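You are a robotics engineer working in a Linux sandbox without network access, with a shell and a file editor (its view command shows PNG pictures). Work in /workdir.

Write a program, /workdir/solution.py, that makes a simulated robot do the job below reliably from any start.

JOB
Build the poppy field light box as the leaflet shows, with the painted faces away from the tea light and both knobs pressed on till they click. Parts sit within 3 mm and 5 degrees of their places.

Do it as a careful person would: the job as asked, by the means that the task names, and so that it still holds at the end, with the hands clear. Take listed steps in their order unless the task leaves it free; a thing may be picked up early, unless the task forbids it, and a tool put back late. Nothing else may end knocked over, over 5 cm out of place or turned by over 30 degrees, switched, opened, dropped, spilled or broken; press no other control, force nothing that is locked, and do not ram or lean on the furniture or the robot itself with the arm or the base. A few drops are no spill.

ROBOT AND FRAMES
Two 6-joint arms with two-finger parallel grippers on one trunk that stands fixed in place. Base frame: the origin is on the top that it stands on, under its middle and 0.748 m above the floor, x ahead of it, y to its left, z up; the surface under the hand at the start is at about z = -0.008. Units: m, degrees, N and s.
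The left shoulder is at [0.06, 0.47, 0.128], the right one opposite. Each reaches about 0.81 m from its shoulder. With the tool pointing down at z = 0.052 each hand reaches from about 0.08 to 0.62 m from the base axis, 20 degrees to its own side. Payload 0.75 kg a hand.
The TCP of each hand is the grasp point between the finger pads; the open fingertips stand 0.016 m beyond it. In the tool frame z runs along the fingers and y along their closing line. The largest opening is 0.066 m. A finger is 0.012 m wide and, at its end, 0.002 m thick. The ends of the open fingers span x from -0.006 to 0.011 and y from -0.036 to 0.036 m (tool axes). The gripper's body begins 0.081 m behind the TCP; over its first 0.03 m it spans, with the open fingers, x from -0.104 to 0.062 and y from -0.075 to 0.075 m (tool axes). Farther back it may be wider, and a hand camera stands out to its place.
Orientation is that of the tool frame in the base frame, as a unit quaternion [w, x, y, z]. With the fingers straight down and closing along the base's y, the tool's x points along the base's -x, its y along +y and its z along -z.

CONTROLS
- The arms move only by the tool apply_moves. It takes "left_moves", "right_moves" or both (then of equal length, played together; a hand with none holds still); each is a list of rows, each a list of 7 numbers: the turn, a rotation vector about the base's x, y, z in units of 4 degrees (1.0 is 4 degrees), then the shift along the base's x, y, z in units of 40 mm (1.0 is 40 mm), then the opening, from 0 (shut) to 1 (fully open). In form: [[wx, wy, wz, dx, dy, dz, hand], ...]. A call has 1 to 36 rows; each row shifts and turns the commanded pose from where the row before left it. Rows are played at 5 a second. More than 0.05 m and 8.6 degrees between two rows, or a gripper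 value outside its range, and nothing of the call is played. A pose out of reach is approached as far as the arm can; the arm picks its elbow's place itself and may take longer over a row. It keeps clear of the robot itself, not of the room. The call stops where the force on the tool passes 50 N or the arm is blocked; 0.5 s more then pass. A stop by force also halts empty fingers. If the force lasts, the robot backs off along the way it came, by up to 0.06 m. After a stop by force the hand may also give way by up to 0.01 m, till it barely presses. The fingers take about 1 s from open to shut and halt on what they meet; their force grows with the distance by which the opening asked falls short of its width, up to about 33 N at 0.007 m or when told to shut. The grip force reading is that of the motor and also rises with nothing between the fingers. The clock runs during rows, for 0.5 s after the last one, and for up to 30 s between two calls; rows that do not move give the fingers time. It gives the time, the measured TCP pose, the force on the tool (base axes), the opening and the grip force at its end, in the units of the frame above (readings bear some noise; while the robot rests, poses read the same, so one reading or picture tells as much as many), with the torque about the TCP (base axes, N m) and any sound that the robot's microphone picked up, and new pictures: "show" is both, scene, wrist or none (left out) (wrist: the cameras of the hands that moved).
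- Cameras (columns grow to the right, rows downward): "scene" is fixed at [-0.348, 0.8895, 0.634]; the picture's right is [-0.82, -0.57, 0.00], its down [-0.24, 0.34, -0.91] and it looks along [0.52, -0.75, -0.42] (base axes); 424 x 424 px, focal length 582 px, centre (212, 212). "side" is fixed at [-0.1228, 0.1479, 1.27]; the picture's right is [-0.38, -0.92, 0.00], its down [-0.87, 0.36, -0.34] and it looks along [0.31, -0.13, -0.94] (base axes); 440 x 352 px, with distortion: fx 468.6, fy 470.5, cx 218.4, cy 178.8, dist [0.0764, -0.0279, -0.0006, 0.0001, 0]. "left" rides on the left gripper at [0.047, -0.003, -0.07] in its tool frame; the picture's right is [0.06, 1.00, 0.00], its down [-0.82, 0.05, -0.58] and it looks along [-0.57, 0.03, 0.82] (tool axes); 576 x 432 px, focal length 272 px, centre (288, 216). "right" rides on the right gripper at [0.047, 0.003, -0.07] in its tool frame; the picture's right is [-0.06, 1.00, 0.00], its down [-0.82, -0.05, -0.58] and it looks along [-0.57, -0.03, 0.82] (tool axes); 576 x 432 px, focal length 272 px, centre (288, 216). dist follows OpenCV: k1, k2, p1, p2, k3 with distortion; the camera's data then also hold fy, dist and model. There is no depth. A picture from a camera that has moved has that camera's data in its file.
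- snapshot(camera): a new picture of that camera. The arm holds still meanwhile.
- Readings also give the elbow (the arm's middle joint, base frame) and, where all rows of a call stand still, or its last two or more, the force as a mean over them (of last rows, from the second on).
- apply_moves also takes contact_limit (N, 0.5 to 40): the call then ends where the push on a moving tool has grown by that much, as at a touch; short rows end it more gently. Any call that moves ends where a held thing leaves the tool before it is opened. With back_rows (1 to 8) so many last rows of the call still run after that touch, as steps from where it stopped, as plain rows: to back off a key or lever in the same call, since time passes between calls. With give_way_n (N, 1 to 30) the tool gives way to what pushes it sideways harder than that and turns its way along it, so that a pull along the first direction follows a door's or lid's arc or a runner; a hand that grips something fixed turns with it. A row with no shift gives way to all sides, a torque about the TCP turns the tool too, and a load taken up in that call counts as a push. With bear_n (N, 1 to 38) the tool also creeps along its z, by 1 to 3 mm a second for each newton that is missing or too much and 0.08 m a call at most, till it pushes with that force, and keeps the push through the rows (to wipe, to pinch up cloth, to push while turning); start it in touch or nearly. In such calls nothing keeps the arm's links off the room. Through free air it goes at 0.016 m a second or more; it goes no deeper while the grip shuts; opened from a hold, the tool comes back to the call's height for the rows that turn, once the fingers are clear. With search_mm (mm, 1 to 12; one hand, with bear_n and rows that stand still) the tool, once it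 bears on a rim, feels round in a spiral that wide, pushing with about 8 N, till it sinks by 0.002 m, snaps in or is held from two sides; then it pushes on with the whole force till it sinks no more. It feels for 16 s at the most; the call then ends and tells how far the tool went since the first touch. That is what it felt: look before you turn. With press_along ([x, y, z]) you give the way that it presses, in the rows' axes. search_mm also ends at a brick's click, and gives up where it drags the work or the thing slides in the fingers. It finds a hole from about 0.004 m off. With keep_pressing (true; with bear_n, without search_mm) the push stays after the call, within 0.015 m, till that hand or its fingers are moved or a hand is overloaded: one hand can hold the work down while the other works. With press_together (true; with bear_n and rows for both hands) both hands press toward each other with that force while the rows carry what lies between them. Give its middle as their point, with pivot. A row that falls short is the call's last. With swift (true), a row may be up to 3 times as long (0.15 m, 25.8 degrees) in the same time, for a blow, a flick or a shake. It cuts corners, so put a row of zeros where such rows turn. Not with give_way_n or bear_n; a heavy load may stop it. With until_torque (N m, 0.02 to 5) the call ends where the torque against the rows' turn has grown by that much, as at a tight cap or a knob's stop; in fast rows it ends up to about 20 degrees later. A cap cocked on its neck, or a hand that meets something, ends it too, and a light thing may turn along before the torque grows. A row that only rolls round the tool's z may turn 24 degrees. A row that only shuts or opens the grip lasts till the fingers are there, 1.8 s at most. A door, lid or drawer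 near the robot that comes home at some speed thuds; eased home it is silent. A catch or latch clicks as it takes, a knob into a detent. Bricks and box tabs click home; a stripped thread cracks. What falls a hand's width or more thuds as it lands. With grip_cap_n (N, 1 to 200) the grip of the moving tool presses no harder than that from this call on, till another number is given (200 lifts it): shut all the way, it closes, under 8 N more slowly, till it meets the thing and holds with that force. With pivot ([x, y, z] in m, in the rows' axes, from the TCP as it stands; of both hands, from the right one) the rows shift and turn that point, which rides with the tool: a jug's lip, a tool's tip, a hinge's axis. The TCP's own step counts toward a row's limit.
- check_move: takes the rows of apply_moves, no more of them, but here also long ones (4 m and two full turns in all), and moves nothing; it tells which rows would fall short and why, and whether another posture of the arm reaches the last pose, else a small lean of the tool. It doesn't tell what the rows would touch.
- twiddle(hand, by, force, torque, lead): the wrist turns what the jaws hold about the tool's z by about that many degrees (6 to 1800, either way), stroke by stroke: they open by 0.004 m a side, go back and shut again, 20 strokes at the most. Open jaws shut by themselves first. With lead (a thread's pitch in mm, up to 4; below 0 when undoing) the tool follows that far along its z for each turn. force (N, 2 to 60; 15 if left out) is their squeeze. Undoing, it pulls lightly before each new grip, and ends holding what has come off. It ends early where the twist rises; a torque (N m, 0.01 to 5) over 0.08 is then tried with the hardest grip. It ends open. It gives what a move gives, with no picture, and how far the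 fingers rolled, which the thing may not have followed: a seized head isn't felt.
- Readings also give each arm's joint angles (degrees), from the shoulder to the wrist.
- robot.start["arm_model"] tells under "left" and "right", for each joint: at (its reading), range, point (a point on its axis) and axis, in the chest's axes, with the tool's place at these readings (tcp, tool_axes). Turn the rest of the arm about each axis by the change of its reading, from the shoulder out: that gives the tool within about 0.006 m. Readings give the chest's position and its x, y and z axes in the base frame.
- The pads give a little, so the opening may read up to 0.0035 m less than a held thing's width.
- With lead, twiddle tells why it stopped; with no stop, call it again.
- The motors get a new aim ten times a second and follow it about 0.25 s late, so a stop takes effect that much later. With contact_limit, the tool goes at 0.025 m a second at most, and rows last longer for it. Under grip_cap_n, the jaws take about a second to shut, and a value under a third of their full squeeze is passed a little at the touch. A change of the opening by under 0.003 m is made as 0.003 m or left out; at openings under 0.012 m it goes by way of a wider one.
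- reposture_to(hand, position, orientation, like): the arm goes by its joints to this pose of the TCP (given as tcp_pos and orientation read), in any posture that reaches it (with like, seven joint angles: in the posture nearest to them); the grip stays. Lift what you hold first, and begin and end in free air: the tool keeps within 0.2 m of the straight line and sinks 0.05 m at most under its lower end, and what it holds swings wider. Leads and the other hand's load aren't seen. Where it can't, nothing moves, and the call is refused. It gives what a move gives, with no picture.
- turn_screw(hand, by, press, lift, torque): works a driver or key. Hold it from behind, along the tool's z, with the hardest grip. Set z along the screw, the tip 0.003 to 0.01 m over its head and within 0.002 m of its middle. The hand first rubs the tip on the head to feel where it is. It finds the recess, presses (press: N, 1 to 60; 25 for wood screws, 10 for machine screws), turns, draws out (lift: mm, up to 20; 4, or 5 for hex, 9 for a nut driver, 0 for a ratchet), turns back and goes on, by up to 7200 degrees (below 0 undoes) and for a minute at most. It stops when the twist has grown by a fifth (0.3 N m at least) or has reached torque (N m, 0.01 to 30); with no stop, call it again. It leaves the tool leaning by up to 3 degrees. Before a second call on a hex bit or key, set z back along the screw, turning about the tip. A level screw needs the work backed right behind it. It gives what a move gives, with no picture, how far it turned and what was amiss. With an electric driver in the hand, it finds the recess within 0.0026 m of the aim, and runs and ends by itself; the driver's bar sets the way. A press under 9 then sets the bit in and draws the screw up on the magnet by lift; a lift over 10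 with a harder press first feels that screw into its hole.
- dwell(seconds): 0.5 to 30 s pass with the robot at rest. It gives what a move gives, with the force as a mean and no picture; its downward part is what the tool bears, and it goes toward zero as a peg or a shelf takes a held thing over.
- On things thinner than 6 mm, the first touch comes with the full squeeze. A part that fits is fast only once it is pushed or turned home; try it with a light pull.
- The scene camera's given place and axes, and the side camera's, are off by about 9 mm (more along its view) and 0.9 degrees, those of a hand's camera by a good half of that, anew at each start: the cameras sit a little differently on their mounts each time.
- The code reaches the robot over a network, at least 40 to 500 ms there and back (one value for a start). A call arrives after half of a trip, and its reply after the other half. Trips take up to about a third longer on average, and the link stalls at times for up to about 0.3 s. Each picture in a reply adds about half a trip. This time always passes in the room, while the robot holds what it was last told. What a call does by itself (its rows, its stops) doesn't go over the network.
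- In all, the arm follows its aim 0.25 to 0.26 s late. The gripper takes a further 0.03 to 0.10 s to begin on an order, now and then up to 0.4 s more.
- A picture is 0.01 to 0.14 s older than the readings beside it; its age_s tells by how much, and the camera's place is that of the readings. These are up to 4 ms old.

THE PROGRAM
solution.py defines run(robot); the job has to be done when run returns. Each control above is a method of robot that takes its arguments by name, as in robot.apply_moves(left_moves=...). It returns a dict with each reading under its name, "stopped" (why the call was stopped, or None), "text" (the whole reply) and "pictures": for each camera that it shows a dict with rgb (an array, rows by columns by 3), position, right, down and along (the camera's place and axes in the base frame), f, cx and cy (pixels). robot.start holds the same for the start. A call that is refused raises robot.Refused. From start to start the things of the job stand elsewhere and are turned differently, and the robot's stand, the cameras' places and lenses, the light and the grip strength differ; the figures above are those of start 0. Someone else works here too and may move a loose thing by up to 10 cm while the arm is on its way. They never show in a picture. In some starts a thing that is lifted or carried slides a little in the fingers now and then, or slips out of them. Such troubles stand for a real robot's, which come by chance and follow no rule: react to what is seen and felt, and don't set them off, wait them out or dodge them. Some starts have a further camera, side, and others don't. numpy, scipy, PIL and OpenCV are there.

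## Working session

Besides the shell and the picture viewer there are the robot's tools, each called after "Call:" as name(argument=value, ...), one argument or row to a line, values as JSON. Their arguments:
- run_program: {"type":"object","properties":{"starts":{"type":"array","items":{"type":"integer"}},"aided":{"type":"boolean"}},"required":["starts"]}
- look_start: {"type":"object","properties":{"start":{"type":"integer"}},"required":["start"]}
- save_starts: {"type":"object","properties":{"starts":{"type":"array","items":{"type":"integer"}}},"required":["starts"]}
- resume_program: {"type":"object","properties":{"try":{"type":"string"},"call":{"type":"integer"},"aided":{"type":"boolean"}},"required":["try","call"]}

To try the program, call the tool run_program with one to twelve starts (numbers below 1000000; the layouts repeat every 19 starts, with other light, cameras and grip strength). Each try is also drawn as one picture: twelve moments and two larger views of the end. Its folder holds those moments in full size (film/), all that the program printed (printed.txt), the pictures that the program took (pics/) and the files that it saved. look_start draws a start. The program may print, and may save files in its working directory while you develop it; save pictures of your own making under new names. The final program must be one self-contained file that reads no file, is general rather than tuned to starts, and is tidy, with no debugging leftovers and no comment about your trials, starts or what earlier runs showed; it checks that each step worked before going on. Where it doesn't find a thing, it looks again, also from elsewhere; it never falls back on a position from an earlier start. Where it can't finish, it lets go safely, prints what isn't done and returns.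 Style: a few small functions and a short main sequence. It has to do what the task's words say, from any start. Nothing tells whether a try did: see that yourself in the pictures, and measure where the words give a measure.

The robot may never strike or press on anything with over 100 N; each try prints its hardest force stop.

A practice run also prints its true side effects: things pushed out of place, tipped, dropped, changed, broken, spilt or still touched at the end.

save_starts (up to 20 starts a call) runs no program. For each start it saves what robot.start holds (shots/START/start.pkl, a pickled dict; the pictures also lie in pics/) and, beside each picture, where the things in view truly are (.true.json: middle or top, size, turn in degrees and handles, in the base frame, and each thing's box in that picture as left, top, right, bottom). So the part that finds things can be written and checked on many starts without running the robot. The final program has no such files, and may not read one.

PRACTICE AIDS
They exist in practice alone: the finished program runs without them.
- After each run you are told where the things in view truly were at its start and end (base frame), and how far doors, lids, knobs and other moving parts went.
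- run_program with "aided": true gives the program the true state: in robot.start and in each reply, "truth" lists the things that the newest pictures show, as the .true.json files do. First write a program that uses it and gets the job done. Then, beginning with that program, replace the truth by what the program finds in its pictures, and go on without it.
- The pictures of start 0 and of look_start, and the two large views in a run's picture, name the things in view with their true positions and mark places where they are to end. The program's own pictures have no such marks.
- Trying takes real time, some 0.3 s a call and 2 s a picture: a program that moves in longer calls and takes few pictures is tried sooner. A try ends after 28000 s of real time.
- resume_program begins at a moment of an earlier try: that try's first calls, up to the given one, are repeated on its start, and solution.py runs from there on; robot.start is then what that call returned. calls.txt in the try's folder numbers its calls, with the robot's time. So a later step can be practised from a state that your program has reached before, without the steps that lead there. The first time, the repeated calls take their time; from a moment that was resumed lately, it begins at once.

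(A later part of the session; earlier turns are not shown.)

```bash
cd /workdir && cat src/b_scene.py src/e_motion.py
```

```text
# ---------------------------------------------------------------- what is known of the room

class Body:
    """A frame that hangs on a parent frame. Its error is six numbers of the scene's filter."""

    def __init__(self, scene, name, shape=None, parent=None, local=np.eye(4), covariance=None):
        self.scene, self.name, self.shape, self.known = scene, name, shape, shape is None
        self.places, self.fumbled = {}, False
        self.slot = slice(6 * len(scene.bodies), 6 * len(scene.bodies) + 6)
        scene.bodies.append(self)
        scene.covariance = np.pad(scene.covariance, (0, 6))
        self.hang(parent, local, np.zeros((6, 6)) if covariance is None else covariance)

    def hang(self, parent, local, covariance):
        self.parent, self.local = parent, local
        self.scene.covariance[self.slot] = self.scene.covariance[:, self.slot] = 0
        self.scene.covariance[self.slot, self.slot] = covariance

    def remember(self, parent, local):
        """Notes a place at which to look for it first."""
        self.places['seat' if parent.shape is BASE else 'home'] = parent, local

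    def loosen(self, covariance):
        self.scene.covariance[self.slot, self.slot] += covariance

    def correct(self, error):
        self.local = self.local @ pose_of(error)

    def pose(self):
        return self.parent.pose() @ self.local if self.parent else self.local

    def middle(self):
        return carry(self.pose(), self.shape.middle[None])[0]

    def pose_in(self, other):
        return inv(other.pose()) @ self.pose()

    def jacobian(self):
        """From the filter's errors to this frame's twist in the room."""
        rows = self.parent.jacobian() if self.parent else np.zeros((6, len(self.scene.covariance)))
        rows[:, self.slot] += adjoint(self.pose())
        return rows


class Scene:
    def __init__(self):
        self.bodies, self.arms, self.covariance, self.unseen = [], [], np.zeros((0, 0)), []
        self.part, self.clicked, self.changes = None, set(), 0
        self.table = Body(self, 'table', None, None, shift(z=-6), spread(0, (0, 0, 5)))
        self.tray = Body(self, 'parts board', TRAY)

    def listen(self, reply):
        """A click is put down to the part that is being worked on."""
        if re.search('heard:.*(snap|click)', reply['text']) and self.part and self.part.shape is KNOB:
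            self.clicked.add(self.part)

    def things(self):
        return [body for body in self.bodies if body.shape and body.known]

    def loose(self):
        """The parts that are known to lie about."""
        return [body for body in self.things()
                if body.shape.skin is not None and body.parent in (self.table, self.tray)]

    def solids(self, without=()):
        planes = [body.shape.solids @ inv(body.pose()) for body in self.things() if body not in without]
        return np.concatenate([np.empty((0, 10, 4)), *planes])

    def correct(self, error):
        for body in self.bodies:
            body.correct(error[body.slot])

    def save(self):
        return [(body.parent, body.local, body.known) for body in self.bodies], self.covariance.copy()

    def restore(self, saved):
        for body, state in zip(self.bodies, saved[0]):
            body.parent, body.local, body.known = state
        self.covariance = saved[1].copy()


def hidden(points, eye, solids, skin=0.4):
    """Whether the ray from the eye to each point passes through a solid."""
    start = solids @ np.r_[eye, 1] + skin
    rate = solids[..., :3] @ (points - eye).T + 1e-9
    cut = -start[..., None] / rate
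    enter, leave = np.where(rate < 0, cut, 0).max(1), np.where(rate > 0, cut, 1).min(1)
    return (np.maximum(enter, 0) < np.minimum(leave, 1)).any(0)


def distance(points, solids):
    """From each point to the nearest solid (a lower bound near its corners)."""
    gaps = points.reshape(-1, 3) @ solids[..., :3].reshape(-1, 3).T + solids[..., 3].ravel()
    return gaps.reshape(*points.shape[:-1], -1, 10).max(-1).min(-1)


# ---------------------------------------------------------------- motion

TRUNK = [post(0, 0, (0, 78), 60),
         solid([(x, y, z) for x, z in ((-400, 0), (34, 0), (34, 126), (-200, 900), (-400, 900)) for y in (-36, 36)])]
ROOM = np.array([block((-900, 1500), (-1500, 1500), (-500, 0)), *TRUNK,
                 block((-900, 1500), (550, 1500), (0, 1500)), block((-900, 1500), (-1500, -550), (0, 1500)),
                 block((130, 600), (400, 600), (0, 55)), block((130, 600), (-600, -400), (0, 55))])
CRUISE, PEDESTAL = 150, 100
REST = np.array([25, -5, 85, 0, 100, 0])
SWEEP = np.array([1, 1, 0.8, 0.5, 0.5, 0.3])


def gaps(arm, q, opening, without=(), laden=True, alone=False):
    """For each of the postures q, the gap between each ball of the arm and everything else."""
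    scene, other = arm.scene, arm.other()
    centres, radii = arm.balls(q, opening, laden)
    solids = scene.solids([arm.load, other.load, *without])
    solids = np.concatenate([solids, ROOM @ inv(scene.table.pose()), *scene.unseen])
    low, high = centres.reshape(-1, 3).min(0), centres.reshape(-1, 3).max(0)
    nearest = (solids[..., :3] * np.where(solids[..., :3] > 0, low, high)).sum(-1) + solids[..., 3]
    free = distance(centres, solids[nearest.max(1) <= max(80, nearest.max(1).min())])
    free[..., :-10] = np.minimum(free[..., :-10], norm(centres[..., :-10, :2] - arm.root[:2, 3], axis=-1) - PEDESTAL)
    if not alone:
        far_centres, far_radii = other.balls(np.array([other.q, *other.claims]), other.opening)
        apart = cdist(centres.reshape(-1, 3), far_centres.reshape(-1, 3)) - np.tile(far_radii, len(far_centres))
        free = np.minimum(free, apart.min(1).reshape(free.shape) - 8)
    return free - radii


def clearance(*arguments, **options):
    return gaps(*arguments, **options).min(-1)


def strain(q):
    """A cost that grows towards the joints' limits, and is infinite beyond them."""
    slack = np.minimum(q - LOWEST, HIGHEST - q)
    cost = (np.maximum(0, 1 - slack / (10, 10, 25, 25, 25, 20)) ** 2).sum(-1) * 2
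    return np.where((slack >= 0).all(-1), cost, np.inf)


def route(arm, goal, opening, margin):
    """Postures that lead to the goal, or None: two trees grown towards each other, then cut short.

    The arm keeps the margin from everything, but for those of its balls that are nearer at one end, close to that end.
    """
    ends = np.array([arm.q, goal])
    at_ends = gaps(arm, ends, opening) - 1.5

    def free(a, b):
        q = np.linspace(a, b, int(norm((a - b) * SWEEP) / 1.5) + 2)
        allowed = at_ends + 0.5 * norm((q[:, None] - ends) * SWEEP, axis=2, keepdims=True)
        return (gaps(arm, q, opening) > np.minimum(margin, allowed.min(1))).all()

    trees = [[ends[0]]], [[ends[1]]]
    way = list(ends) if free(*ends) else None
    for attempt in range(0 if way else 500):
        middle = ends[0] + RNG.uniform(-0.1, 1.1) * (ends[1] - ends[0])
        via = np.clip(middle + RNG.standard_normal(6) * min(30, 6 + attempt / 6) / SWEEP ** 0.5, LOWEST, HIGHEST)
        if free(via, via):
            branches = [min(tree, key=lambda branch: norm((branch[-1] - via) * SWEEP)) for tree in trees]
            reached = [free(branch[-1], via) for branch in branches]
            if all(reached):
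                way = branches[0] + [via] + branches[1][::-1]
                break
            for tree, branch in itertools.compress(zip(trees, branches), reached):
                tree.append(branch + [via])
    if way is None:
        return None
    for _ in range(20 * (len(way) > 2)):
        i, j = np.sort(RNG.choice(len(way) - 1, 2, replace=False))
        a, b = [way[k] + RNG.random() * (way[k + 1] - way[k]) for k in (i, j)]
        if free(a, b):
            way = way[:i + 1] + [a, b] + way[j + 1:]
    return way


def eased(count):
    return (1 - np.cos(np.linspace(0, np.pi, int(count) + 2)[1:])) / 2


def travel(arm, goal, grip=None):
    """Moves to a posture, clear of everything. The other arm is sent off if it is in the way."""
    arm.demand(goal)
    if arm.q[2] < LOWEST[2] - 7:  # a straight elbow is bent first
        arm.anchor(arm.q + (0, -12, 20, 0, -8, 0))
    opening = arm.opening if grip is None else max(grip, arm.opening)
    room = clearance(arm, goal, opening, alone=True)
    if clearance(arm, goal, opening) < min(room, 10):
        park(arm.other())
    way = room > -7 and (route(arm, goal, opening, 20) or route(arm, goal, opening, 9))
    if not way:
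        raise Trouble(f'no free way for the {arm.side} arm')
    marks = np.r_[0, np.cumsum(norm(np.diff(way, axis=0) / (2.6, 2.6, 3, 5, 4.5, 5.5), axis=1) + 1e-6)]
    at = eased(marks[-1] * (1.25 if arm.load else 1) + 1) * marks[-1]
    arm.follow(np.stack([np.interp(at, marks, angles) for angles in np.transpose(way)], 1), grip)


def glide(arm, tool, step=12, grip=None, free=True):
    """Moves the tool along a straight line."""
    start = arm.tool.pose()
    twist = twist_of(inv(start) @ tool)
    shares = eased(max(norm(twist[3:]) / step, np.degrees(norm(twist[:3])) / 3))
    path = arm.solve(start @ pose_of(np.outer(shares, twist)))
    if abs(np.diff([arm.q, *path], axis=0)).max() > 25:
        raise Trouble(f'the {arm.side} wrist would flip')
    arm.follow(path, grip, free)


def settle(arm, tool, points, tolerance, rounds=5, weights=(1, 1, 0.4)):
    """Backs up and comes down again till these points of the tool frame are in place, above all sideways.

    Every joint thus arrives the way it will go on, with its play taken up. Returns the miss.
    """
    goal, above = arm.solve(np.array([tool, shift(z=5) @ tool]))
    back = np.where(above > goal, 1, -1) * np.maximum(abs(above - goal), 0.3)
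    for attempt in range(rounds + 1):
        miss = norm((carry(tool, points) - carry(arm.tool.pose(), points)) * weights, axis=1).max()
        if attempt == rounds or miss < tolerance and (attempt or tolerance > 1):
            return miss
        arm.follow(goal + np.outer([1, 1, 0.5, 0], back))


def rise(arm, height):
    """Raises the tool straight up by that much, or as far as its joints allow."""
    tools = np.array([shift(z=z) for z in np.linspace(0, max(height, 0), 21)]) @ arm.tool.pose()
    postures = arm.solve(tools)
    fine = ((postures > np.minimum(LOWEST, arm.q - 2)) & (postures < np.maximum(HIGHEST, arm.q + 2))).all(1)
    top = tools[np.cumprod(fine[1:]).sum()]
    if top[2, 3] > tools[0, 2, 3] + 5:
        glide(arm, top)


def park(arm):
    """Sends the arm out of the way. There, a commanded pose that has drifted is set anew."""
    if abs(REST - arm.q).max() > 6:
        travel(arm, REST, None if arm.load else 66)
        if norm(arm.drift) > 1:
            arm.anchor(REST)


def viewpoints(arm, target, distances, elevations):
    """Free postures, drawn at random, in which the arm's camera faces the target."""
    bearing, elevation, away, high, flip = RNG.uniform((0, elevations[0], distances[0], -3, 0),
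                                                       (360, elevations[1], distances[1], 22, 1.3), (900, 5)).T
    cameras = shift(*target) @ turn(Z, bearing) @ turn(Y, 90 + elevation) @ turn(Z, np.where(flip < 1, 90, -90))
    cameras[:, :3, 3] -= cameras[:, :3, 2] * away[:, None]
    options = arm.solve(cameras @ turn(X, -high) @ inv(arm.camera.local))
    options = options[strain(options) < 1.2][:400]
    return list(options[clearance(arm, options, 66) > 15]) if len(options) else []


def look(arm, target, merit, distances=(190, 300), elevations=(15, 85), shoot=True):
    """Takes a picture of the target from the place, among many tried, that has the highest merit."""
    options = []
    for wider in range(8):
        if len(options) < 25:
            options += viewpoints(arm, target, np.add(distances, (0, 25 * wider)), np.add(elevations, (0, 4 * wider)))
    blank, here, merits = View(arm, arm.robot.start['pictures'][arm.side]), (arm.q, arm.opening), []
    for arm.q in options[:40]:
        arm.opening = 66
        merits.append(merit(blank) - norm(arm.q - here[0]) / 400)
    arm.q, arm.opening = here
    for best in np.argsort(merits)[::-1][:4]:
        try:
            travel(arm, options[best], 66)
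            return snap(arm) if shoot else None
        except Trouble:
            continue
    raise Trouble(f'no place for the {arm.side} camera')
```

```bash
cd /workdir && ls runs | tail -15; sed -n 78,90p runs/063_start482459/calls.txt | cut -c1-300; echo; sed -n 240,250p runs/063_start863714/calls.txt | cut -c1-300; cat src/c_arm.py
```

```text
061_start500114
062_start500032
062_start500114
063_start172459
063_start306930
063_start482459
063_start52867
063_start57613
063_start607014
063_start649351
063_start725476
063_start806092
063_start808076
063_start838034
063_start863714
78 275.8 s snapshot
79 277.4 s apply_moves
80 279.0 s apply_moves
81 280.5 s apply_moves
82 282.1 s apply_moves
83 284.5 s apply_moves
84 285.6 s apply_moves
85 293.5 s apply_moves
86 294.9 s apply_moves
87 294.9 s snapshot
88 303.4 s apply_moves
89 307.8 s apply_moves
90 307.8 s snapshot

240 600.8 s snapshot
241 602.4 s apply_moves
242 604.0 s apply_moves
243 605.5 s apply_moves
244 607.1 s apply_moves
245 609.5 s apply_moves
246 610.6 s apply_moves
247 614.3 s apply_moves
248 614.3 s snapshot
249 620.1 s apply_moves
250 620.1 s snapshot


# ---------------------------------------------------------------- arms

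JOINT_AXES = Z, Y, Y, Z, Y, Z
LINKS = [np.eye(4), shift(60, 0, 300), shift(z=300), np.eye(4), shift(z=199.7), np.eye(4)]
LOWEST = np.array([-60, -20, 27, -110, 15, -168])
HIGHEST = np.array([130, 66, 150, 110, 120, 168])
TIP = 16
WOBBLE = spread(0.15, 0.6)
SAG = np.array([0, 0.16, 0.1, 0.3, 0.2, 0])
GIVE = np.array([0.2, 0.22, 0.19, 0.4, 0.4, 0.4])
HAND_BALLS = np.array([(0, y, -96, 22) for y in range(-60, 61, 30)]
                      + [(47, 0, -75, 16), (28, 0, -82, 12), (-45, 0, -130, 25), (-75, 0, -125, 35)]
                      + [(0, 0, z, 36) for z in (-130, -165, -205)])
HAND_SOLIDS = np.array([block((-22, 22), (-76, 76), (-112, -80)), block((-105, 30), (-28, 28), (-230, -100))])


def finger_size(z):
    """Half the width and the thickness of a finger at a place along the tool."""
    return 6 + 0.37 * (TIP - z), 2 + 0.32 * (TIP - z)


def hand_balls(opening):
    balls = [(x * (half - thick / 2), y * (opening + thick) / 2, z, thick / 2)
             for z in (TIP - 1, 9, 1, -10, -25, -48) for half, thick in [finger_size(z)]
             for x in (-1, 0, 1) for y in (-1, 1)]
    return np.vstack([balls, HAND_BALLS + (0, 0, 0, 5)])


def finger_solid(side):
    return solid([(x * (half + 1.5), side * y, z) for z in (TIP + 1, -62) for half, thick in [finger_size(z)]
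                  for x in (-1, 1) for y in (0, thick + 1.5)])


FINGERS = {side: finger_solid(side) for side in (1, -1)}


def white_balance(rgb):
    """The gains that undo a camera's colour cast and overexposure. Most of what it sees is a slightly warm grey."""
    logs = np.log(np.float32(rgb[(rgb.max(2) < 245) & (rgb.mean(2) > 25)]) + 5)
    cast = np.median(logs - logs.mean(1, keepdims=True), 0)
    return np.float32(np.exp((0.045, -0.005, -0.04) - cast) * min(1, 125 / rgb.mean()))


class Arm(Body):
    """An arm's flange. Its six errors in the filter are the offsets of the joint readings, held in `local`."""

    def __init__(self, scene, robot, side):
        self.robot, self.side, self.sign = robot, side, 1 if side == 'left' else -1
        self.senses = np.array([-self.sign, 1, 1, -self.sign, 1, -self.sign])
        self.root = shift(60, 470 * self.sign, 128)
        stand = Body(scene, side + ' stand', None, None, np.eye(4), spread(0.3, 3.5, self.root))
        super().__init__(scene, side, None, stand, np.zeros(6), np.eye(6) * 2.3 ** 2)
        self.tool = Body(scene, side + ' tool', None, self, np.eye(4), WOBBLE)
        self.read(robot.start)
        picture = robot.start['pictures'][side]
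        mount = np.eye(4)
        mount[:3, :3] = Rotation.from_matrix(np.array([picture[k] for k in ('right', 'down', 'along')]).T).as_matrix()
        mount[:3, 3] = np.array(picture['position']) * 1000
        self.camera = Body(scene, side + ' camera', None, self.tool, inv(self.links(self.q)[-1]) @ mount,
                           spread(0.5, 3.5))
        self.aim, self.grip, self.looked_from, self.load, self.claims = self.q, self.opening, self.q, None, []
        self.drift, self.gains = np.zeros(6), white_balance(picture['rgb'])
        scene.arms.append(self)

    def links(self, angles):
        """The nominal pose of each joint, the last being the tool's."""
        pose, poses = self.root, []
        for j, axis in enumerate(JOINT_AXES):
            poses.append(pose @ turn(axis, self.senses[j] * angles[..., j]))
            pose = poses[-1] @ LINKS[j]
        return poses

    def screws(self, angles):
        """The twist in the room for one degree of each joint."""
        poses = self.links(angles)
        axes = np.array([pose[:3, axis] * sense for pose, axis, sense in zip(poses, JOINT_AXES, self.senses)])
        return np.radians(np.c_[axes, np.cross([pose[:3, 3] for pose in poses], axes)].T)

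    def levers(self, angles, point):
        """The torque on each joint (N m) for one newton that presses down on a point."""
        screws = self.screws(angles)
        return -np.degrees(np.cross(screws[:3].T, point[:3])[:, 2] + screws[5]) / 1000

    def softness(self, angles):
        """How far each joint's aim has to lead against the arm's weight, and how much more against friction."""
        poses = self.links(angles)
        load = sum(-weight * self.levers(angles, poses[joint] @ centre) * (np.arange(6) <= joint)
                   for joint, weight, centre in ((1, 8, (30, 0, 150, 1)), (2, 7, (0, 0, 150, 1)),
                                                 (5, 10, (-20, 0, -120, 1))))
        return SAG * load + self.drift, np.maximum(0.17, 0.1 + 0.085 * abs(load))

    def correct(self, error):
        self.local = self.local + error

    def pose(self):
        return self.parent.local @ self.links(self.q + self.local)[-1]

    def jacobian(self):
        rows = self.parent.jacobian()
        rows[:, self.slot] = self.screws(self.q + self.local)
        return rows

    def solve(self, tool):
        """The joint readings that bring the tool to these poses; NaN where it is out of reach."""
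        flange = inv(self.parent.local @ self.root) @ tool @ inv(self.tool.local)
        x, y, z = np.moveaxis((flange @ inv(LINKS[4]))[..., :3, 3], -1, 0)
        upper, fore, crank = np.hypot(60, 300), 300, np.arctan2(60, 300)
        far = np.sqrt(x * x + y * y + z * z)
        with np.errstate(invalid='ignore'):
            elbow = np.arccos((far ** 2 - upper ** 2 - fore ** 2) / (2 * upper * fore)) + crank
            raised = np.arccos((far ** 2 + upper ** 2 - fore ** 2) / (2 * upper * far)) + crank
        angles = list(np.degrees([np.arctan2(y, x), np.arctan2(np.hypot(x, y), z) - raised, elbow]))
        wrist = turn(Y, -angles[1] - angles[2]) @ turn(Z, -angles[0]) @ flange
        angles += list(np.degrees([np.arctan2(wrist[..., 1, 2], wrist[..., 0, 2]),
                                   np.arccos(np.clip(wrist[..., 2, 2], -1, 1)),
                                   np.arctan2(wrist[..., 2, 1], -wrist[..., 2, 0])]))
        return np.stack(angles, -1) * self.senses - self.local

    def demand(self, postures):
        if not (np.array(postures)[..., 2] > LOWEST[2] - 9).all():
            raise Trouble(f'the {self.side} arm does not reach so far')

    def read(self, reply):
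        """Merges the readings of the joints and of the tool's pose."""
        joints = np.delete(reply[self.side + '_joint angles'], 2)
        pose = shift(*np.multiply(reply[self.side + '_tcp_pos'], 1000))
        pose[:3, :3] = Rotation.from_quat(np.roll(reply[self.side + '_orientation'], -1)).as_matrix()
        tool, noise = self.links(joints)[-1], np.repeat([np.radians(0.035), 0.13], 3)
        rows = np.vstack([adjoint(inv(tool)) @ self.screws(joints) / noise[:, None], np.eye(6) / 0.03])
        self.q = joints + np.linalg.lstsq(rows, np.r_[twist_of(inv(tool) @ pose) / noise, np.zeros(6)], rcond=None)[0]
        self.opening = reply[self.side + '_gripper_width'] * 1000
        self.scene.listen(reply)

    def solids(self):
        fingers = [FINGERS[side] @ shift(y=-side * self.opening / 2) for side in (1, -1)]
        return np.concatenate([fingers, HAND_SOLIDS]) @ inv(self.tool.pose())

    def other(self):
        return self.scene.arms[self is self.scene.arms[0]]

    def balls(self, q, opening, laden=True):
        """Centres and radii of balls that fill the hand, its load and the arm."""
        poses = self.parent.local @ self.links(q + self.local)
        balls = hand_balls(opening)
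        if self.load and laden:
            balls = np.vstack([balls, np.pad(carry(self.load.local, self.load.shape.skin), ((0, 0), (0, 1)))])
        fore = carry(poses[2], np.outer([0, 50, 100, 150, 200, 250], (0, 0, 1)))
        upper = carry(poses[1], np.outer([120, 180, 240, 300], (0, 0, 1)))
        centres = np.concatenate([carry(poses[-1] @ self.tool.local, balls[:, :3]), fore, upper], -2)
        return centres, np.r_[balls[:, 3], [36] * 10]

    def call(self, control, **arguments):
        try:
            reply = getattr(self.robot, control)(**arguments)
        except self.robot.Refused as refusal:
            raise Trouble(f'the {self.side} arm cannot go there: {refusal}') from refusal
        self.read(reply)
        return reply

    def send(self, aims, grip, **options):
        """Commands a row of joint aims."""
        poses = self.links(np.array([self.aim, *aims]))[-1]
        turns = Rotation.from_matrix(poses[1:, :3, :3] @ poses[:-1, :3, :3].swapaxes(1, 2)).as_rotvec(degrees=True)
        rows = []
        for row in np.c_[turns / 4, np.diff(poses[:, :3, 3], axis=0) / 40]:
            parts = int(max(norm(row[:3]) / 2, norm(row[3:]) / 1.2)) + 1
            rows += [[*(row / parts).tolist(), float(grip / 66)]] * parts
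        self.grip = grip
        for first in range(0, len(rows), 36):
            reply = self.call('apply_moves', **{self.side + '_moves': rows[first:first + 36]}, **options)
            if reply['stopped'] or re.search('out of reach|commanded pose is now the measured', reply['text']):
                self.aim, self.drift = self.q, np.zeros(6)
                raise Trouble(f'the {self.side} arm stopped: {reply["stopped"] or "out of reach"}')
        self.aim = aims[-1]

    def follow(self, path, grip=None, free=True):
        """Moves the joint readings along a path. In free air, what they fall short corrects later aims."""
        self.demand(path)
        last, way, aims = self.q, np.zeros(6), []
        for q in path:
            moves = (abs(q - last) > 0.08) | (np.sign(q - last) == way)
            way, last = np.where(moves, np.sign(q - last), way), np.where(moves, q, last)
            sag, play = self.softness(last)
            aims.append(last + sag + way * play)
        self.send(aims + aims[-1:] * (1 + (len(path) > 6)), self.grip if grip is None else grip)
        if free:
            self.drift = self.drift + 0.5 * (last - self.q).clip(-1, 1)

    def anchor(self, q):
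        """Goes to a posture by an absolute command, so that the commanded pose is known from here on."""
        pose = self.links(q)[-1]
        self.call('reposture_to', hand=self.side, position=(pose[:3, 3] / 1000).tolist(),
                  orientation=np.roll(Rotation.from_matrix(pose[:3, :3]).as_quat(), 1).tolist(),
                  like=np.insert(q, 2, 0).tolist())
        self.aim, self.drift = q, np.zeros(6)

    def squeeze(self, grip, **options):
        self.send([self.aim] * 3, grip, **options)

    def push(self, q, point, force):
        """Presses straight down on a point from a posture: the aims lead by as much as the joints give."""
        (sag, play), levers = self.softness(q), self.levers(q + self.local, point)
        aim = q + sag + GIVE * levers * force + play * np.clip(levers * force, -1, 1)
        self.send(np.linspace(self.aim, aim, 4)[[1, 2, 3, 3, 3, 3]], self.grip)
```

```bash
cd /workdir && cat dev/fresh.py; cat dev/chk.py; head -c 1500 /tmp/c63.py; cat src/a_geom.py | sed -n 100,232p
```

```text
import sys,glob,random
used={int(d.split('start')[1]) for d in glob.glob('/workdir/runs/*_start*')}|set(range(100))
o=[]
for l in map(int,sys.argv[1:]):
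    while True:
        n=random.randrange(100,999999)
        if n%19==l and n not in used: o.append(n); used.add(n); break
print(o)
"""chk.py: paste 'name x y z yaw' rows (mm, deg) per start; first row is the base"""
import numpy as np
T=dict(g=(0,-65,-4.7),r=(0,-45,-4.7),y=(0,-25,-4.7),p=(0,-5,-4.7),b=(0,15,-4.7),w=(80,-25,1.4),R=(0,-25,58.3),l=(0,54,-36.3),k=(80,-25,65.5))
def check(D):
  for s,t in D.items():
    rows=[r.split() for r in t.split(';')]; b=np.array(rows[0],float); c,sn=np.cos(np.radians(b[3])),np.sin(np.radians(b[3]))
    R=np.array([[c,sn,0],[-sn,c,0],[0,0,1]]); es=[];ys=[]
    for n,*r in rows[1:]:
        r=np.array(r,float); l=R@(r[:3]-b[:3]); l[0]=abs(l[0]); es.append((round(np.linalg.norm(l-T[n]),1),n))
        p=360 if n in 'grypb' else 180
        ys.append(0 if n in 'lk' else abs((r[3]-b[3]+p/2)%p-p/2))
    print(s,'worst %.1f mm (%s), worst turn %.0f deg'%(*max(es),max(ys)),'unlisted:',[n for n in T if n not in [r[0] for r in rows]])
import sys; sys.path.insert(0,'/workdir/dev')
from chk import check
check({
607014:"262 -38 61 0;g 262 -103 56 0;r 262 -83 56 0;y 262 -63 56 0;p 261 -43 56 0;b 261 -23 56 0;w 342 -63 62 1;w 183 -64 62 1;R 262 -62 119 0;l 262 15 24 0;k 182 -64 126 0;k 342 -63 126 0",
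57613:"315 4 57 88;g 380 3 52 88;r 360 3 52 88;y 340 3 52 88;p 320 3 52 88;b 300 5 52 88;w 342 83 59 -92;w 337 -77 59 -92;R 339 4 116 88;l 260 6 21 0;k 337 -77 123 0;k 342 83 123 0",
808076:"237 -24 57 11;g 250 -87 52 11;r 246 -68 52 11;y 241 -48 52 11;p 238 -28 52 11;b 235 -9 52 11;w 321 -33 58 11;w 163 -64 58 -170;R 241 -48 115 11;l 226 29 21 0;k 163 -63 122 0;k 320 -33 122 0",
52867:"227 16 60 -83;g 163 9 55 -83;r 183 10 55 -83;y 202 14 55 -83;p 222 16 55 -83;b 242 19 55 -83;w 193 93 61 97;w 212 -67 61 97;R 202 14 118 97;l 281 23 23 0;k 193 92 125 0;k 212 -66 125 0",
172459:"250 -4 59 -108;g 188 16 55 -108;r 207 9 55 -108;y 226 4 55 -108;p 246 -2 55 -108;b 265 -8 55 -108;w 251 80 61 -108;w 202 -73 61 72;R 227 3 118 -108;l 302 -20 23 0;k 251 80 125 0;k 202 -73 125 0",
806092:"294 -37 59 -95;g 230 -31 55 -95;r 250 -32 55 -95;y 270 -34 55 -95;p 289 -36 55 -95;b 309 -37 55 -95;w 275 45 61 -95;w 263 -114 61 85;R 270 -34 118 85;l 349 -41 23 0;k 276 45 125 0;k 263 -114 125 0",
838034:"189 1 53 -95;g 124 7 48 -95;r 144 5 48 -96;y 164 4 48 -95;p 184 1 48 -96;b 204 -1 48 -96;w 171 82 54 -95;w 156 -77 54 84;R 164 2 111 -95;l 243 -5 17 0;k 156 -77 119 0;k 172 83 119 0",
306930:"184 4 55 -167;g 169 67 50 -167;r 173 48 50 -1    return solid(np.vstack([circle(x, y, z, radius, 8) for z in zs]))


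def line(start, end, step=6):
    """Rows of (point, direction) along an edge."""
    run = np.subtract(end, start)
    count = max(2, round(norm(run) / step))
    return np.c_[start + np.outer((np.arange(count) + 0.5) / count, run), np.tile(unit(run), (count, 1))]


def loop(corners, step=6):
    return np.vstack([line(a, b, step) for a, b in zip(corners, np.roll(corners, 1, 0))])


def frame(xs, ys, z, step=6):
    return loop([(xs[0], ys[0], z), (xs[1], ys[0], z), (xs[1], ys[1], z), (xs[0], ys[1], z)], step)


def box(xs, ys, zs, step=6):
    uprights = [line((x, y, zs[0]), (x, y, zs[1]), step) for x in xs for y in ys]
    return np.vstack([frame(xs, ys, z, step) for z in zs] + uprights)


def ring(x, y, z, radius):
    points = circle(x, y, z, radius, int(np.clip(2 * radius, 10, 30)))
    return np.c_[points, unit(np.cross((0, 0, 1), points - (x, y, z)))]


def lathe(x, y, profile):
    return np.vstack([circle(x, y, z, radius, 36) for radius, z in profile])


def grid(xs, ys, zs, step=18):
    axes = [np.linspace(a, b, int(np.ceil((b - a) / step)) + 1) for a, b in (xs, ys, zs)]
    return np.array(list(itertools.product(*axes)))


class Shape:
    """Sharp edges, round pieces (seen by their outline), solids that hide and block, points on the skin.

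    A picture shows it well with `enough` edge samples, and it counts as found where the share `need` of them match.
    """

    def __init__(self, edges, solids, rounds=(), skin=None, colour='wood', core=None, need=0.62, enough=60):
        self.edges, self.solids, self.rounds = np.vstack([np.empty((0, 6)), *edges]), np.array(solids), rounds
        self.skin, self.colour, self.need, self.enough = skin, colour, need, enough
        points = np.vstack([self.edges[:, :3], *rounds])
        self.middle = (points.min(0) + points.max(0)) / 2
        self.core = core if core is not None else self.middle + 0.6 * (self.edges[::8, :3] - self.middle)

    def outline(self, eye):
        """Edge samples as seen from the eye, hidden ones included. A shape without edges shows only its contour."""
        rows = [self.edges]
        for points in self.rounds:
            ray = unit(points.mean(0) - eye)
            rim = points[cv2.convexHull(flattened(points, eye, ray), returnPoints=False)[:, 0]]
            rim = np.vstack([rim, rim[:1]])
            runs = np.diff(rim, axis=0)
            seen = norm(np.cross(runs, ray), axis=1)
            marks = np.r_[0, np.cumsum(seen)]
            at = np.arange(0.5, marks[-1], np.clip(marks[-1] / 36, 2, 6))
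            piece = np.searchsorted(marks, at) - 1
            share = (at - marks[piece]) / seen[piece]
            rows.append(np.c_[rim[piece] + share[:, None] * runs[piece], unit(runs[piece])])
        rows = np.vstack(rows)
        for points in self.rounds * (not len(self.edges)):
            hull, samples = cv2.convexHull(flattened(points, eye, ray)), flattened(rows[:, :3], eye, ray)
            rows = rows[[cv2.pointPolygonTest(hull, at, True) < 0.2 for at in samples.tolist()]]
        return rows


def flattened(points, eye, ray):
    """The points in perspective, at about their true scale."""
    across, depths = unit(np.cross(ray, (0.01, 0.02, 1))), (points - eye) @ ray
    return np.float32((points - eye) @ np.stack([across, np.cross(ray, across)], 1) * norm(eye) / depths[:, None])


ROD_X, ROD_Y, ROD_TOP, DECK, WALL_TOP, ROOF_TOP, FLOOR, RACK_TOP = 80, -25, 126, 20, 108.5, 115.5, 6, 17.7


def base_shape():
    profile = [(91.5, -78.6, 0.5), (91.5, 78.6, 0.5), (92, 79, 15), (92, 29, 15), (92, 29, DECK), (92, -79.2, DECK)]
    edges = [loop([(side * x, y, z) for x, y, z in profile]) for side in (-1, 1)]
    edges += [line((-x, y, z), (x, y, z)) for x, y, z in profile if (y, z) != (29, 15)]
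    edges += [frame((-70.8, 70.8), (y - 3.4, y + 3.4), DECK, 12) for y in ROD_Y + 20 * np.arange(-2, 3)]
    edges.append(ring(0, 54, 15, 19.7))
    solids, rounds = [block((-91.6, 91.6), (-78.7, y), (0, z)) for y, z in ((29, DECK), (78.7, 15))], []
    for x, (dy, top) in itertools.product((-ROD_X, ROD_X), ((0, ROD_TOP), (-34, DECK + 10), (34, DECK + 10))):
        rounds.append(lathe(x, ROD_Y + dy, [(2.95, DECK), (2.95, top - 1), (1.9, top)]))
        solids.append(post(x, ROD_Y + dy, (DECK, top - 0.5), 3))
    return Shape(edges, solids, rounds, need=0.57, enough=90)


def board_shape(x, y, edges=(), solids=()):
    edges = [box((-x, x), (-y, y), (0, 9.5), 9), frame((4 - x, x - 4), (4 - y, y - 4), 9.5, 9), *edges]
    rims = [block((s * x, s * (x - 4)), (-y, y), (0, 9.5)) for s in (1, -1)]
    rims += [block((-x, x), (s * y, s * (y - 4)), (0, 9.5)) for s in (1, -1)]
    return Shape(edges, [block((-x, x), (-y, y), (0, FLOOR)), *rims, *solids], colour=None)


def slab_shape(x, y, height, holes=(), colour='wood', edges=(), solids=()):
    size = (-x, x), (-y, y), (0, height)
    edges = [box(*size), *[ring(*hole, height, 3.7) for hole in holes], *edges]
    return Shape(edges, [block(*size), *solids], skin=grid(*size), colour=colour)


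def leaflet_shape():
    """The leaning sheet, its prop and the room's wall behind it."""
    sheet = carry(turn(X, -30), np.array([(-212, 0, 0), (212, 0, 0), (212, 0, 305), (-212, 0, 305)]))
    solids = [solid(np.vstack([sheet, [(-212, 193, 0), (212, 193, 0)]])), block((-900, 900), (215, 900), (0, 1500))]
    return Shape([loop(sheet, 10)], solids, colour='white', enough=80)


BASE, LEAFLET = base_shape(), leaflet_shape()
TRAY = board_shape(115, 130, solids=[post(x, y, (0, FLOOR + 10), 3.5) for x in (-82, -30) for y in (34, 102)])
SLOTS = 36 * np.arange(-2, 3)
RACK = board_shape(90, 100, [frame((-78, 78), (-88, 88), RACK_TOP, 9)], [block((-78, 78), (-88, 88), (0, RACK_TOP))])
FULL_RACK = Shape([RACK.edges, *[box((-70, 70), (y - 2, y + 2), (FLOOR, FLOOR + 100)) for y in SLOTS]],
                  [*RACK.solids, *[block((-70, 70), (y - 2, y + 2), (FLOOR, FLOOR + 100)) for y in SLOTS]],
                  colour=None, enough=150)
PANEL = slab_shape(70, 2, 100, colour=None)
WALL = slab_shape(52, 7, WALL_TOP - DECK, [(-34, 0), (0, 0), (34, 0)])
ROOF = slab_shape(92, 54, 7, [(-ROD_X, 0), (ROD_X, 0)], edges=[frame((-33, 33), (-8, 8), 7)],
                  solids=[block((-33, 33), (-8, 8), (7, 24))])
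ROOF.rounds = [np.vstack([grid((-33, 33), (-8, 8), (7, 23), 99), grid((-31, 31), (-6, 6), (25, 25), 99)])]
LIGHT = Shape([ring(0, 0, 18.5, 18.6)], [post(0, 0, (0, 18), 19.5), post(0, 0, (18, 33), 4)],
              [lathe(0, 0, [(18.9, 0.3), (18.9, 18)]), lathe(0, 0, [(3, 19), (4.6, 24), (4, 28), (0.4, 37)])],
              lathe(0, 0, [(19, 0), (19, 18)])[::4], 'white', circle(0, 0, 18.5, 13, 12), 0.55, 45)
KNOB = Shape([], [post(0, 0, (0, 13), 8), post(0, 0, (12.7, 23), 9.6)],
             [lathe(0, 0, [(7, 0), (7.7, 0.7), (7.7, 14)]),
              lathe(0, 0, [(8.5, 12.5), (9.75, 16.5), (8.9, 22), (5, 24.4), (1, 25)])],
             lathe(0, 0, [(8, 0), (10, 17), (5, 25)])[::6], 'brown',
             np.vstack([circle(0, 0, z, 3.5, 4) for z in (4, 9, 15, 20)]), 0.6, 25)
```

```bash
cd /workdir && cat > solution.py <<'EOF'
import numpy as np
def run(robot):
    s = robot.start
    print(s['text'][:900])
    side = 'left' if s['left_gripper_width'] < s['right_gripper_width'] else 'right'
    for i in range(10):
        r = robot.apply_moves(**{side + '_moves': [[0, 0, 0, 0, 0, 0.1, 0], [0, 0, 0, 0, 0, 0, 0]]})
        print(i, r['stopped'], r[side + '_tcp_pos'], r[side + '_gripper_width'], r[side + '_finger_force'], r[side + '_force'],
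              [l for l in r['text'].splitlines() if 'heard' in l])
EOF
```

```text
(no output)
```

Call:
resume_program(
  try="063_start482459",
  call=82,
)

```text
start 482459: the program ran to its end; ended at 292 s after 10 calls; force stops 0; side effects: none; picture: runs/064_start482459/film.png
truly, at the start (base frame, m): grooved base middle [0.295, 0.038, 0.057], turned -98.0 degrees; green grass panel middle [0.349, 0.243, 0.051], turned -98.0 degrees; red poppy panel middle [0.242, 0.258, 0.051], turned -98.0 degrees; yellow wheat panel middle [0.385, 0.238, 0.051], turned -98.0 degrees; purple hill panel middle [0.314, 0.248, 0.051], turned -98.0 degrees; blue sky panel middle [0.278, 0.253, 0.051], turned -98.0 degrees; side wall middle [0.363, -0.152, 0.045], turned -95.0 degrees; side wall middle [0.358, -0.204, 0.045], turned -95.0 degrees; case roof middle [0.22, -0.221, 0.013], turned -95.0 degrees; electric tea light middle [0.376, -0.291, 0.019], turned -95.0 degrees; dark wooden knob middle [0.346, -0.239, 0.01], turned 85.0 degrees; dark wooden knob middle [0.314, -0.312, 0.013], turned -95.0 degrees; cut-out board middle [0.314, 0.248, 0.004], turned -98.0 degrees; case parts board middle [0.288, -0.227, 0.003], turned -95.0 degrees; light box leaflet middle [0.552, -0.015, 0.127], turned -94.0 degrees; napkin middle [0.364, -0.446, 0.022], its own corners [[0.388, -0.369, -0.003], [0.458, -0.504, 0.002], [0.321, -0.545, -0.005], [0.238, -0.39, -0.005]], 31% lying open
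truly, at the end (base frame, m): grooved base middle [0.295, 0.038, 0.057], turned -99.0 degrees; green grass panel middle [0.35, 0.243, 0.051], turned -98.0 degrees; red poppy panel middle [0.239, 0.258, 0.051], turned -98.0 degrees; yellow wheat panel middle [0.385, 0.238, 0.051], turned -98.0 degrees; purple hill panel middle [0.314, 0.248, 0.051], turned -98.0 degrees; blue sky panel middle [0.259, 0.255, 0.054], turned -98.0 degrees; side wall middle [0.363, -0.152, 0.045], turned -95.0 degrees; side wall middle [0.358, -0.204, 0.045], turned -95.0 degrees; case roof middle [0.22, -0.221, 0.013], turned -95.0 degrees; electric tea light middle [0.349, 0.029, 0.021], turned 164.0 degrees; dark wooden knob middle [0.349, -0.239, 0.01], turned 19.0 degrees; dark wooden knob middle [0.314, -0.312, 0.013], turned -95.0 degrees; cut-out board middle [0.314, 0.248, 0.004], turned -98.0 degrees; yellow t-shirt middle [0.422, 0.438, 0.017], its own corners (two of the hem, then the upper outer ends) [[0.39, 0.394, -0.004], [0.365, 0.457, -0.004], [0.397, 0.489, -0.005], [0.482, 0.354, -0.004]], the middle of its top edge [0.417, 0.468, 0.024], 29% lying open; napkin middle [0.364, -0.446, 0.022], its own corners [[0.388, -0.369, -0.003], [0.458, -0.504, 0.002], [0.321, -0.545, -0.005], [0.238, -0.39, -0.005]], 31% lying open; case parts board middle [0.288, -0.227, 0.003], turned -95.0 degrees
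clock: 282.1
left_tcp_pos: [0.2748, 0.2565, 0.1174]
left_orientation: [0.0, 0.758, 0.652, -0.027]
left_force: [1.0, 0.0, -4.6]
left_ft_torque: [-0.09, -0.15, 0.02]
left_gripper_width: 0.0029
left_finger_force: 32.8
left_joint angles: [42.8, -6.1, 0.0, 118.8, 3.2, 67.7, -57.1]
left_elbow: [0.08, 0.4519, 0.4329]
right_tcp_pos: [0.3585, -0.3306, 0.2831]
right_orientation: [0.0, -0.218, 0.976, 0.001]
right_force: [9.0, 4.1, 4.0]
right_ft_torque: [0.2, -0.2, -0.01]
right_gripper_width: 0.0656
right_finger_force: 0.1
right_joint angles: [25.0, -4.9, 0.0, 85.1, 0.1, 99.8, -0.2]
right_elbow: [0.0909, -0.4559, 0.432]
left joints allow a turn about the tool's z of: [110.0, -230.0]
chest position: [0.0001, -0.0, 0.128]
chest axes: [[1.0, 0.0, 0.0], [0.0, 1.0, 0.0], [0.0, 0.0, 1.0]]
0 None [0.2746, 0.2569, 0.12] 0.0029 33.0 [0.6, -1.4, -5.2] []
1 None [0.2748, 0.2571, 0.1239] 0.0029 33.4 [0.0, -0.5, -5.7] []
2 None [0.2747, 0.2572, 0.1276] 0.0029 33.8 [1.2, -1.4, -5.2] []
3 None [0.2752, 0.257, 0.1319] 0.0029 32.9 [0.5, -0.1, -5.7] []
4 stopped in row 2 (left hand): the held thing left the tool; the commanded pose is now the measured one [0.2754, 0.257, 0.1362] 0.0 26.0 [-0.2, 1.5, -0.3] []
5 None [0.274, 0.2582, 0.1375] 0.0 25.7 [-0.9, 2.4, -3.0] []
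6 None [0.2743, 0.2579, 0.1406] 0.0 25.7 [-1.1, 0.9, -4.0] []
7 None [0.2742, 0.258, 0.1435] 0.0 25.5 [1.2, -1.2, -4.0] []
8 None [0.2749, 0.2572, 0.1463] 0.0 25.2 [0.3, 0.2, -4.9] []
9 None [0.2749, 0.2572, 0.1506] 0.0 25.7 [0.8, -1.6, -5.1] []
```

```bash
cd /workdir && cp dev/final_v12.py solution.py && python3 -c "
print(sorted(n%19 for n in (607014,57613,808076,52867,482459,172459,806092,838034,306930,649351,863714,725476)))"
```

```text
[1, 2, 4, 5, 6, 7, 9, 11, 12, 15, 17, 18]
```

```bash
cd /workdir && python3 dev/fresh.py 0 3 8 10 13 14 16 11 12 2 6 17
```

```text
[161728, 633064, 15322, 124707, 904052, 942908, 46585, 559979, 712037, 745163, 184230, 236871]
```

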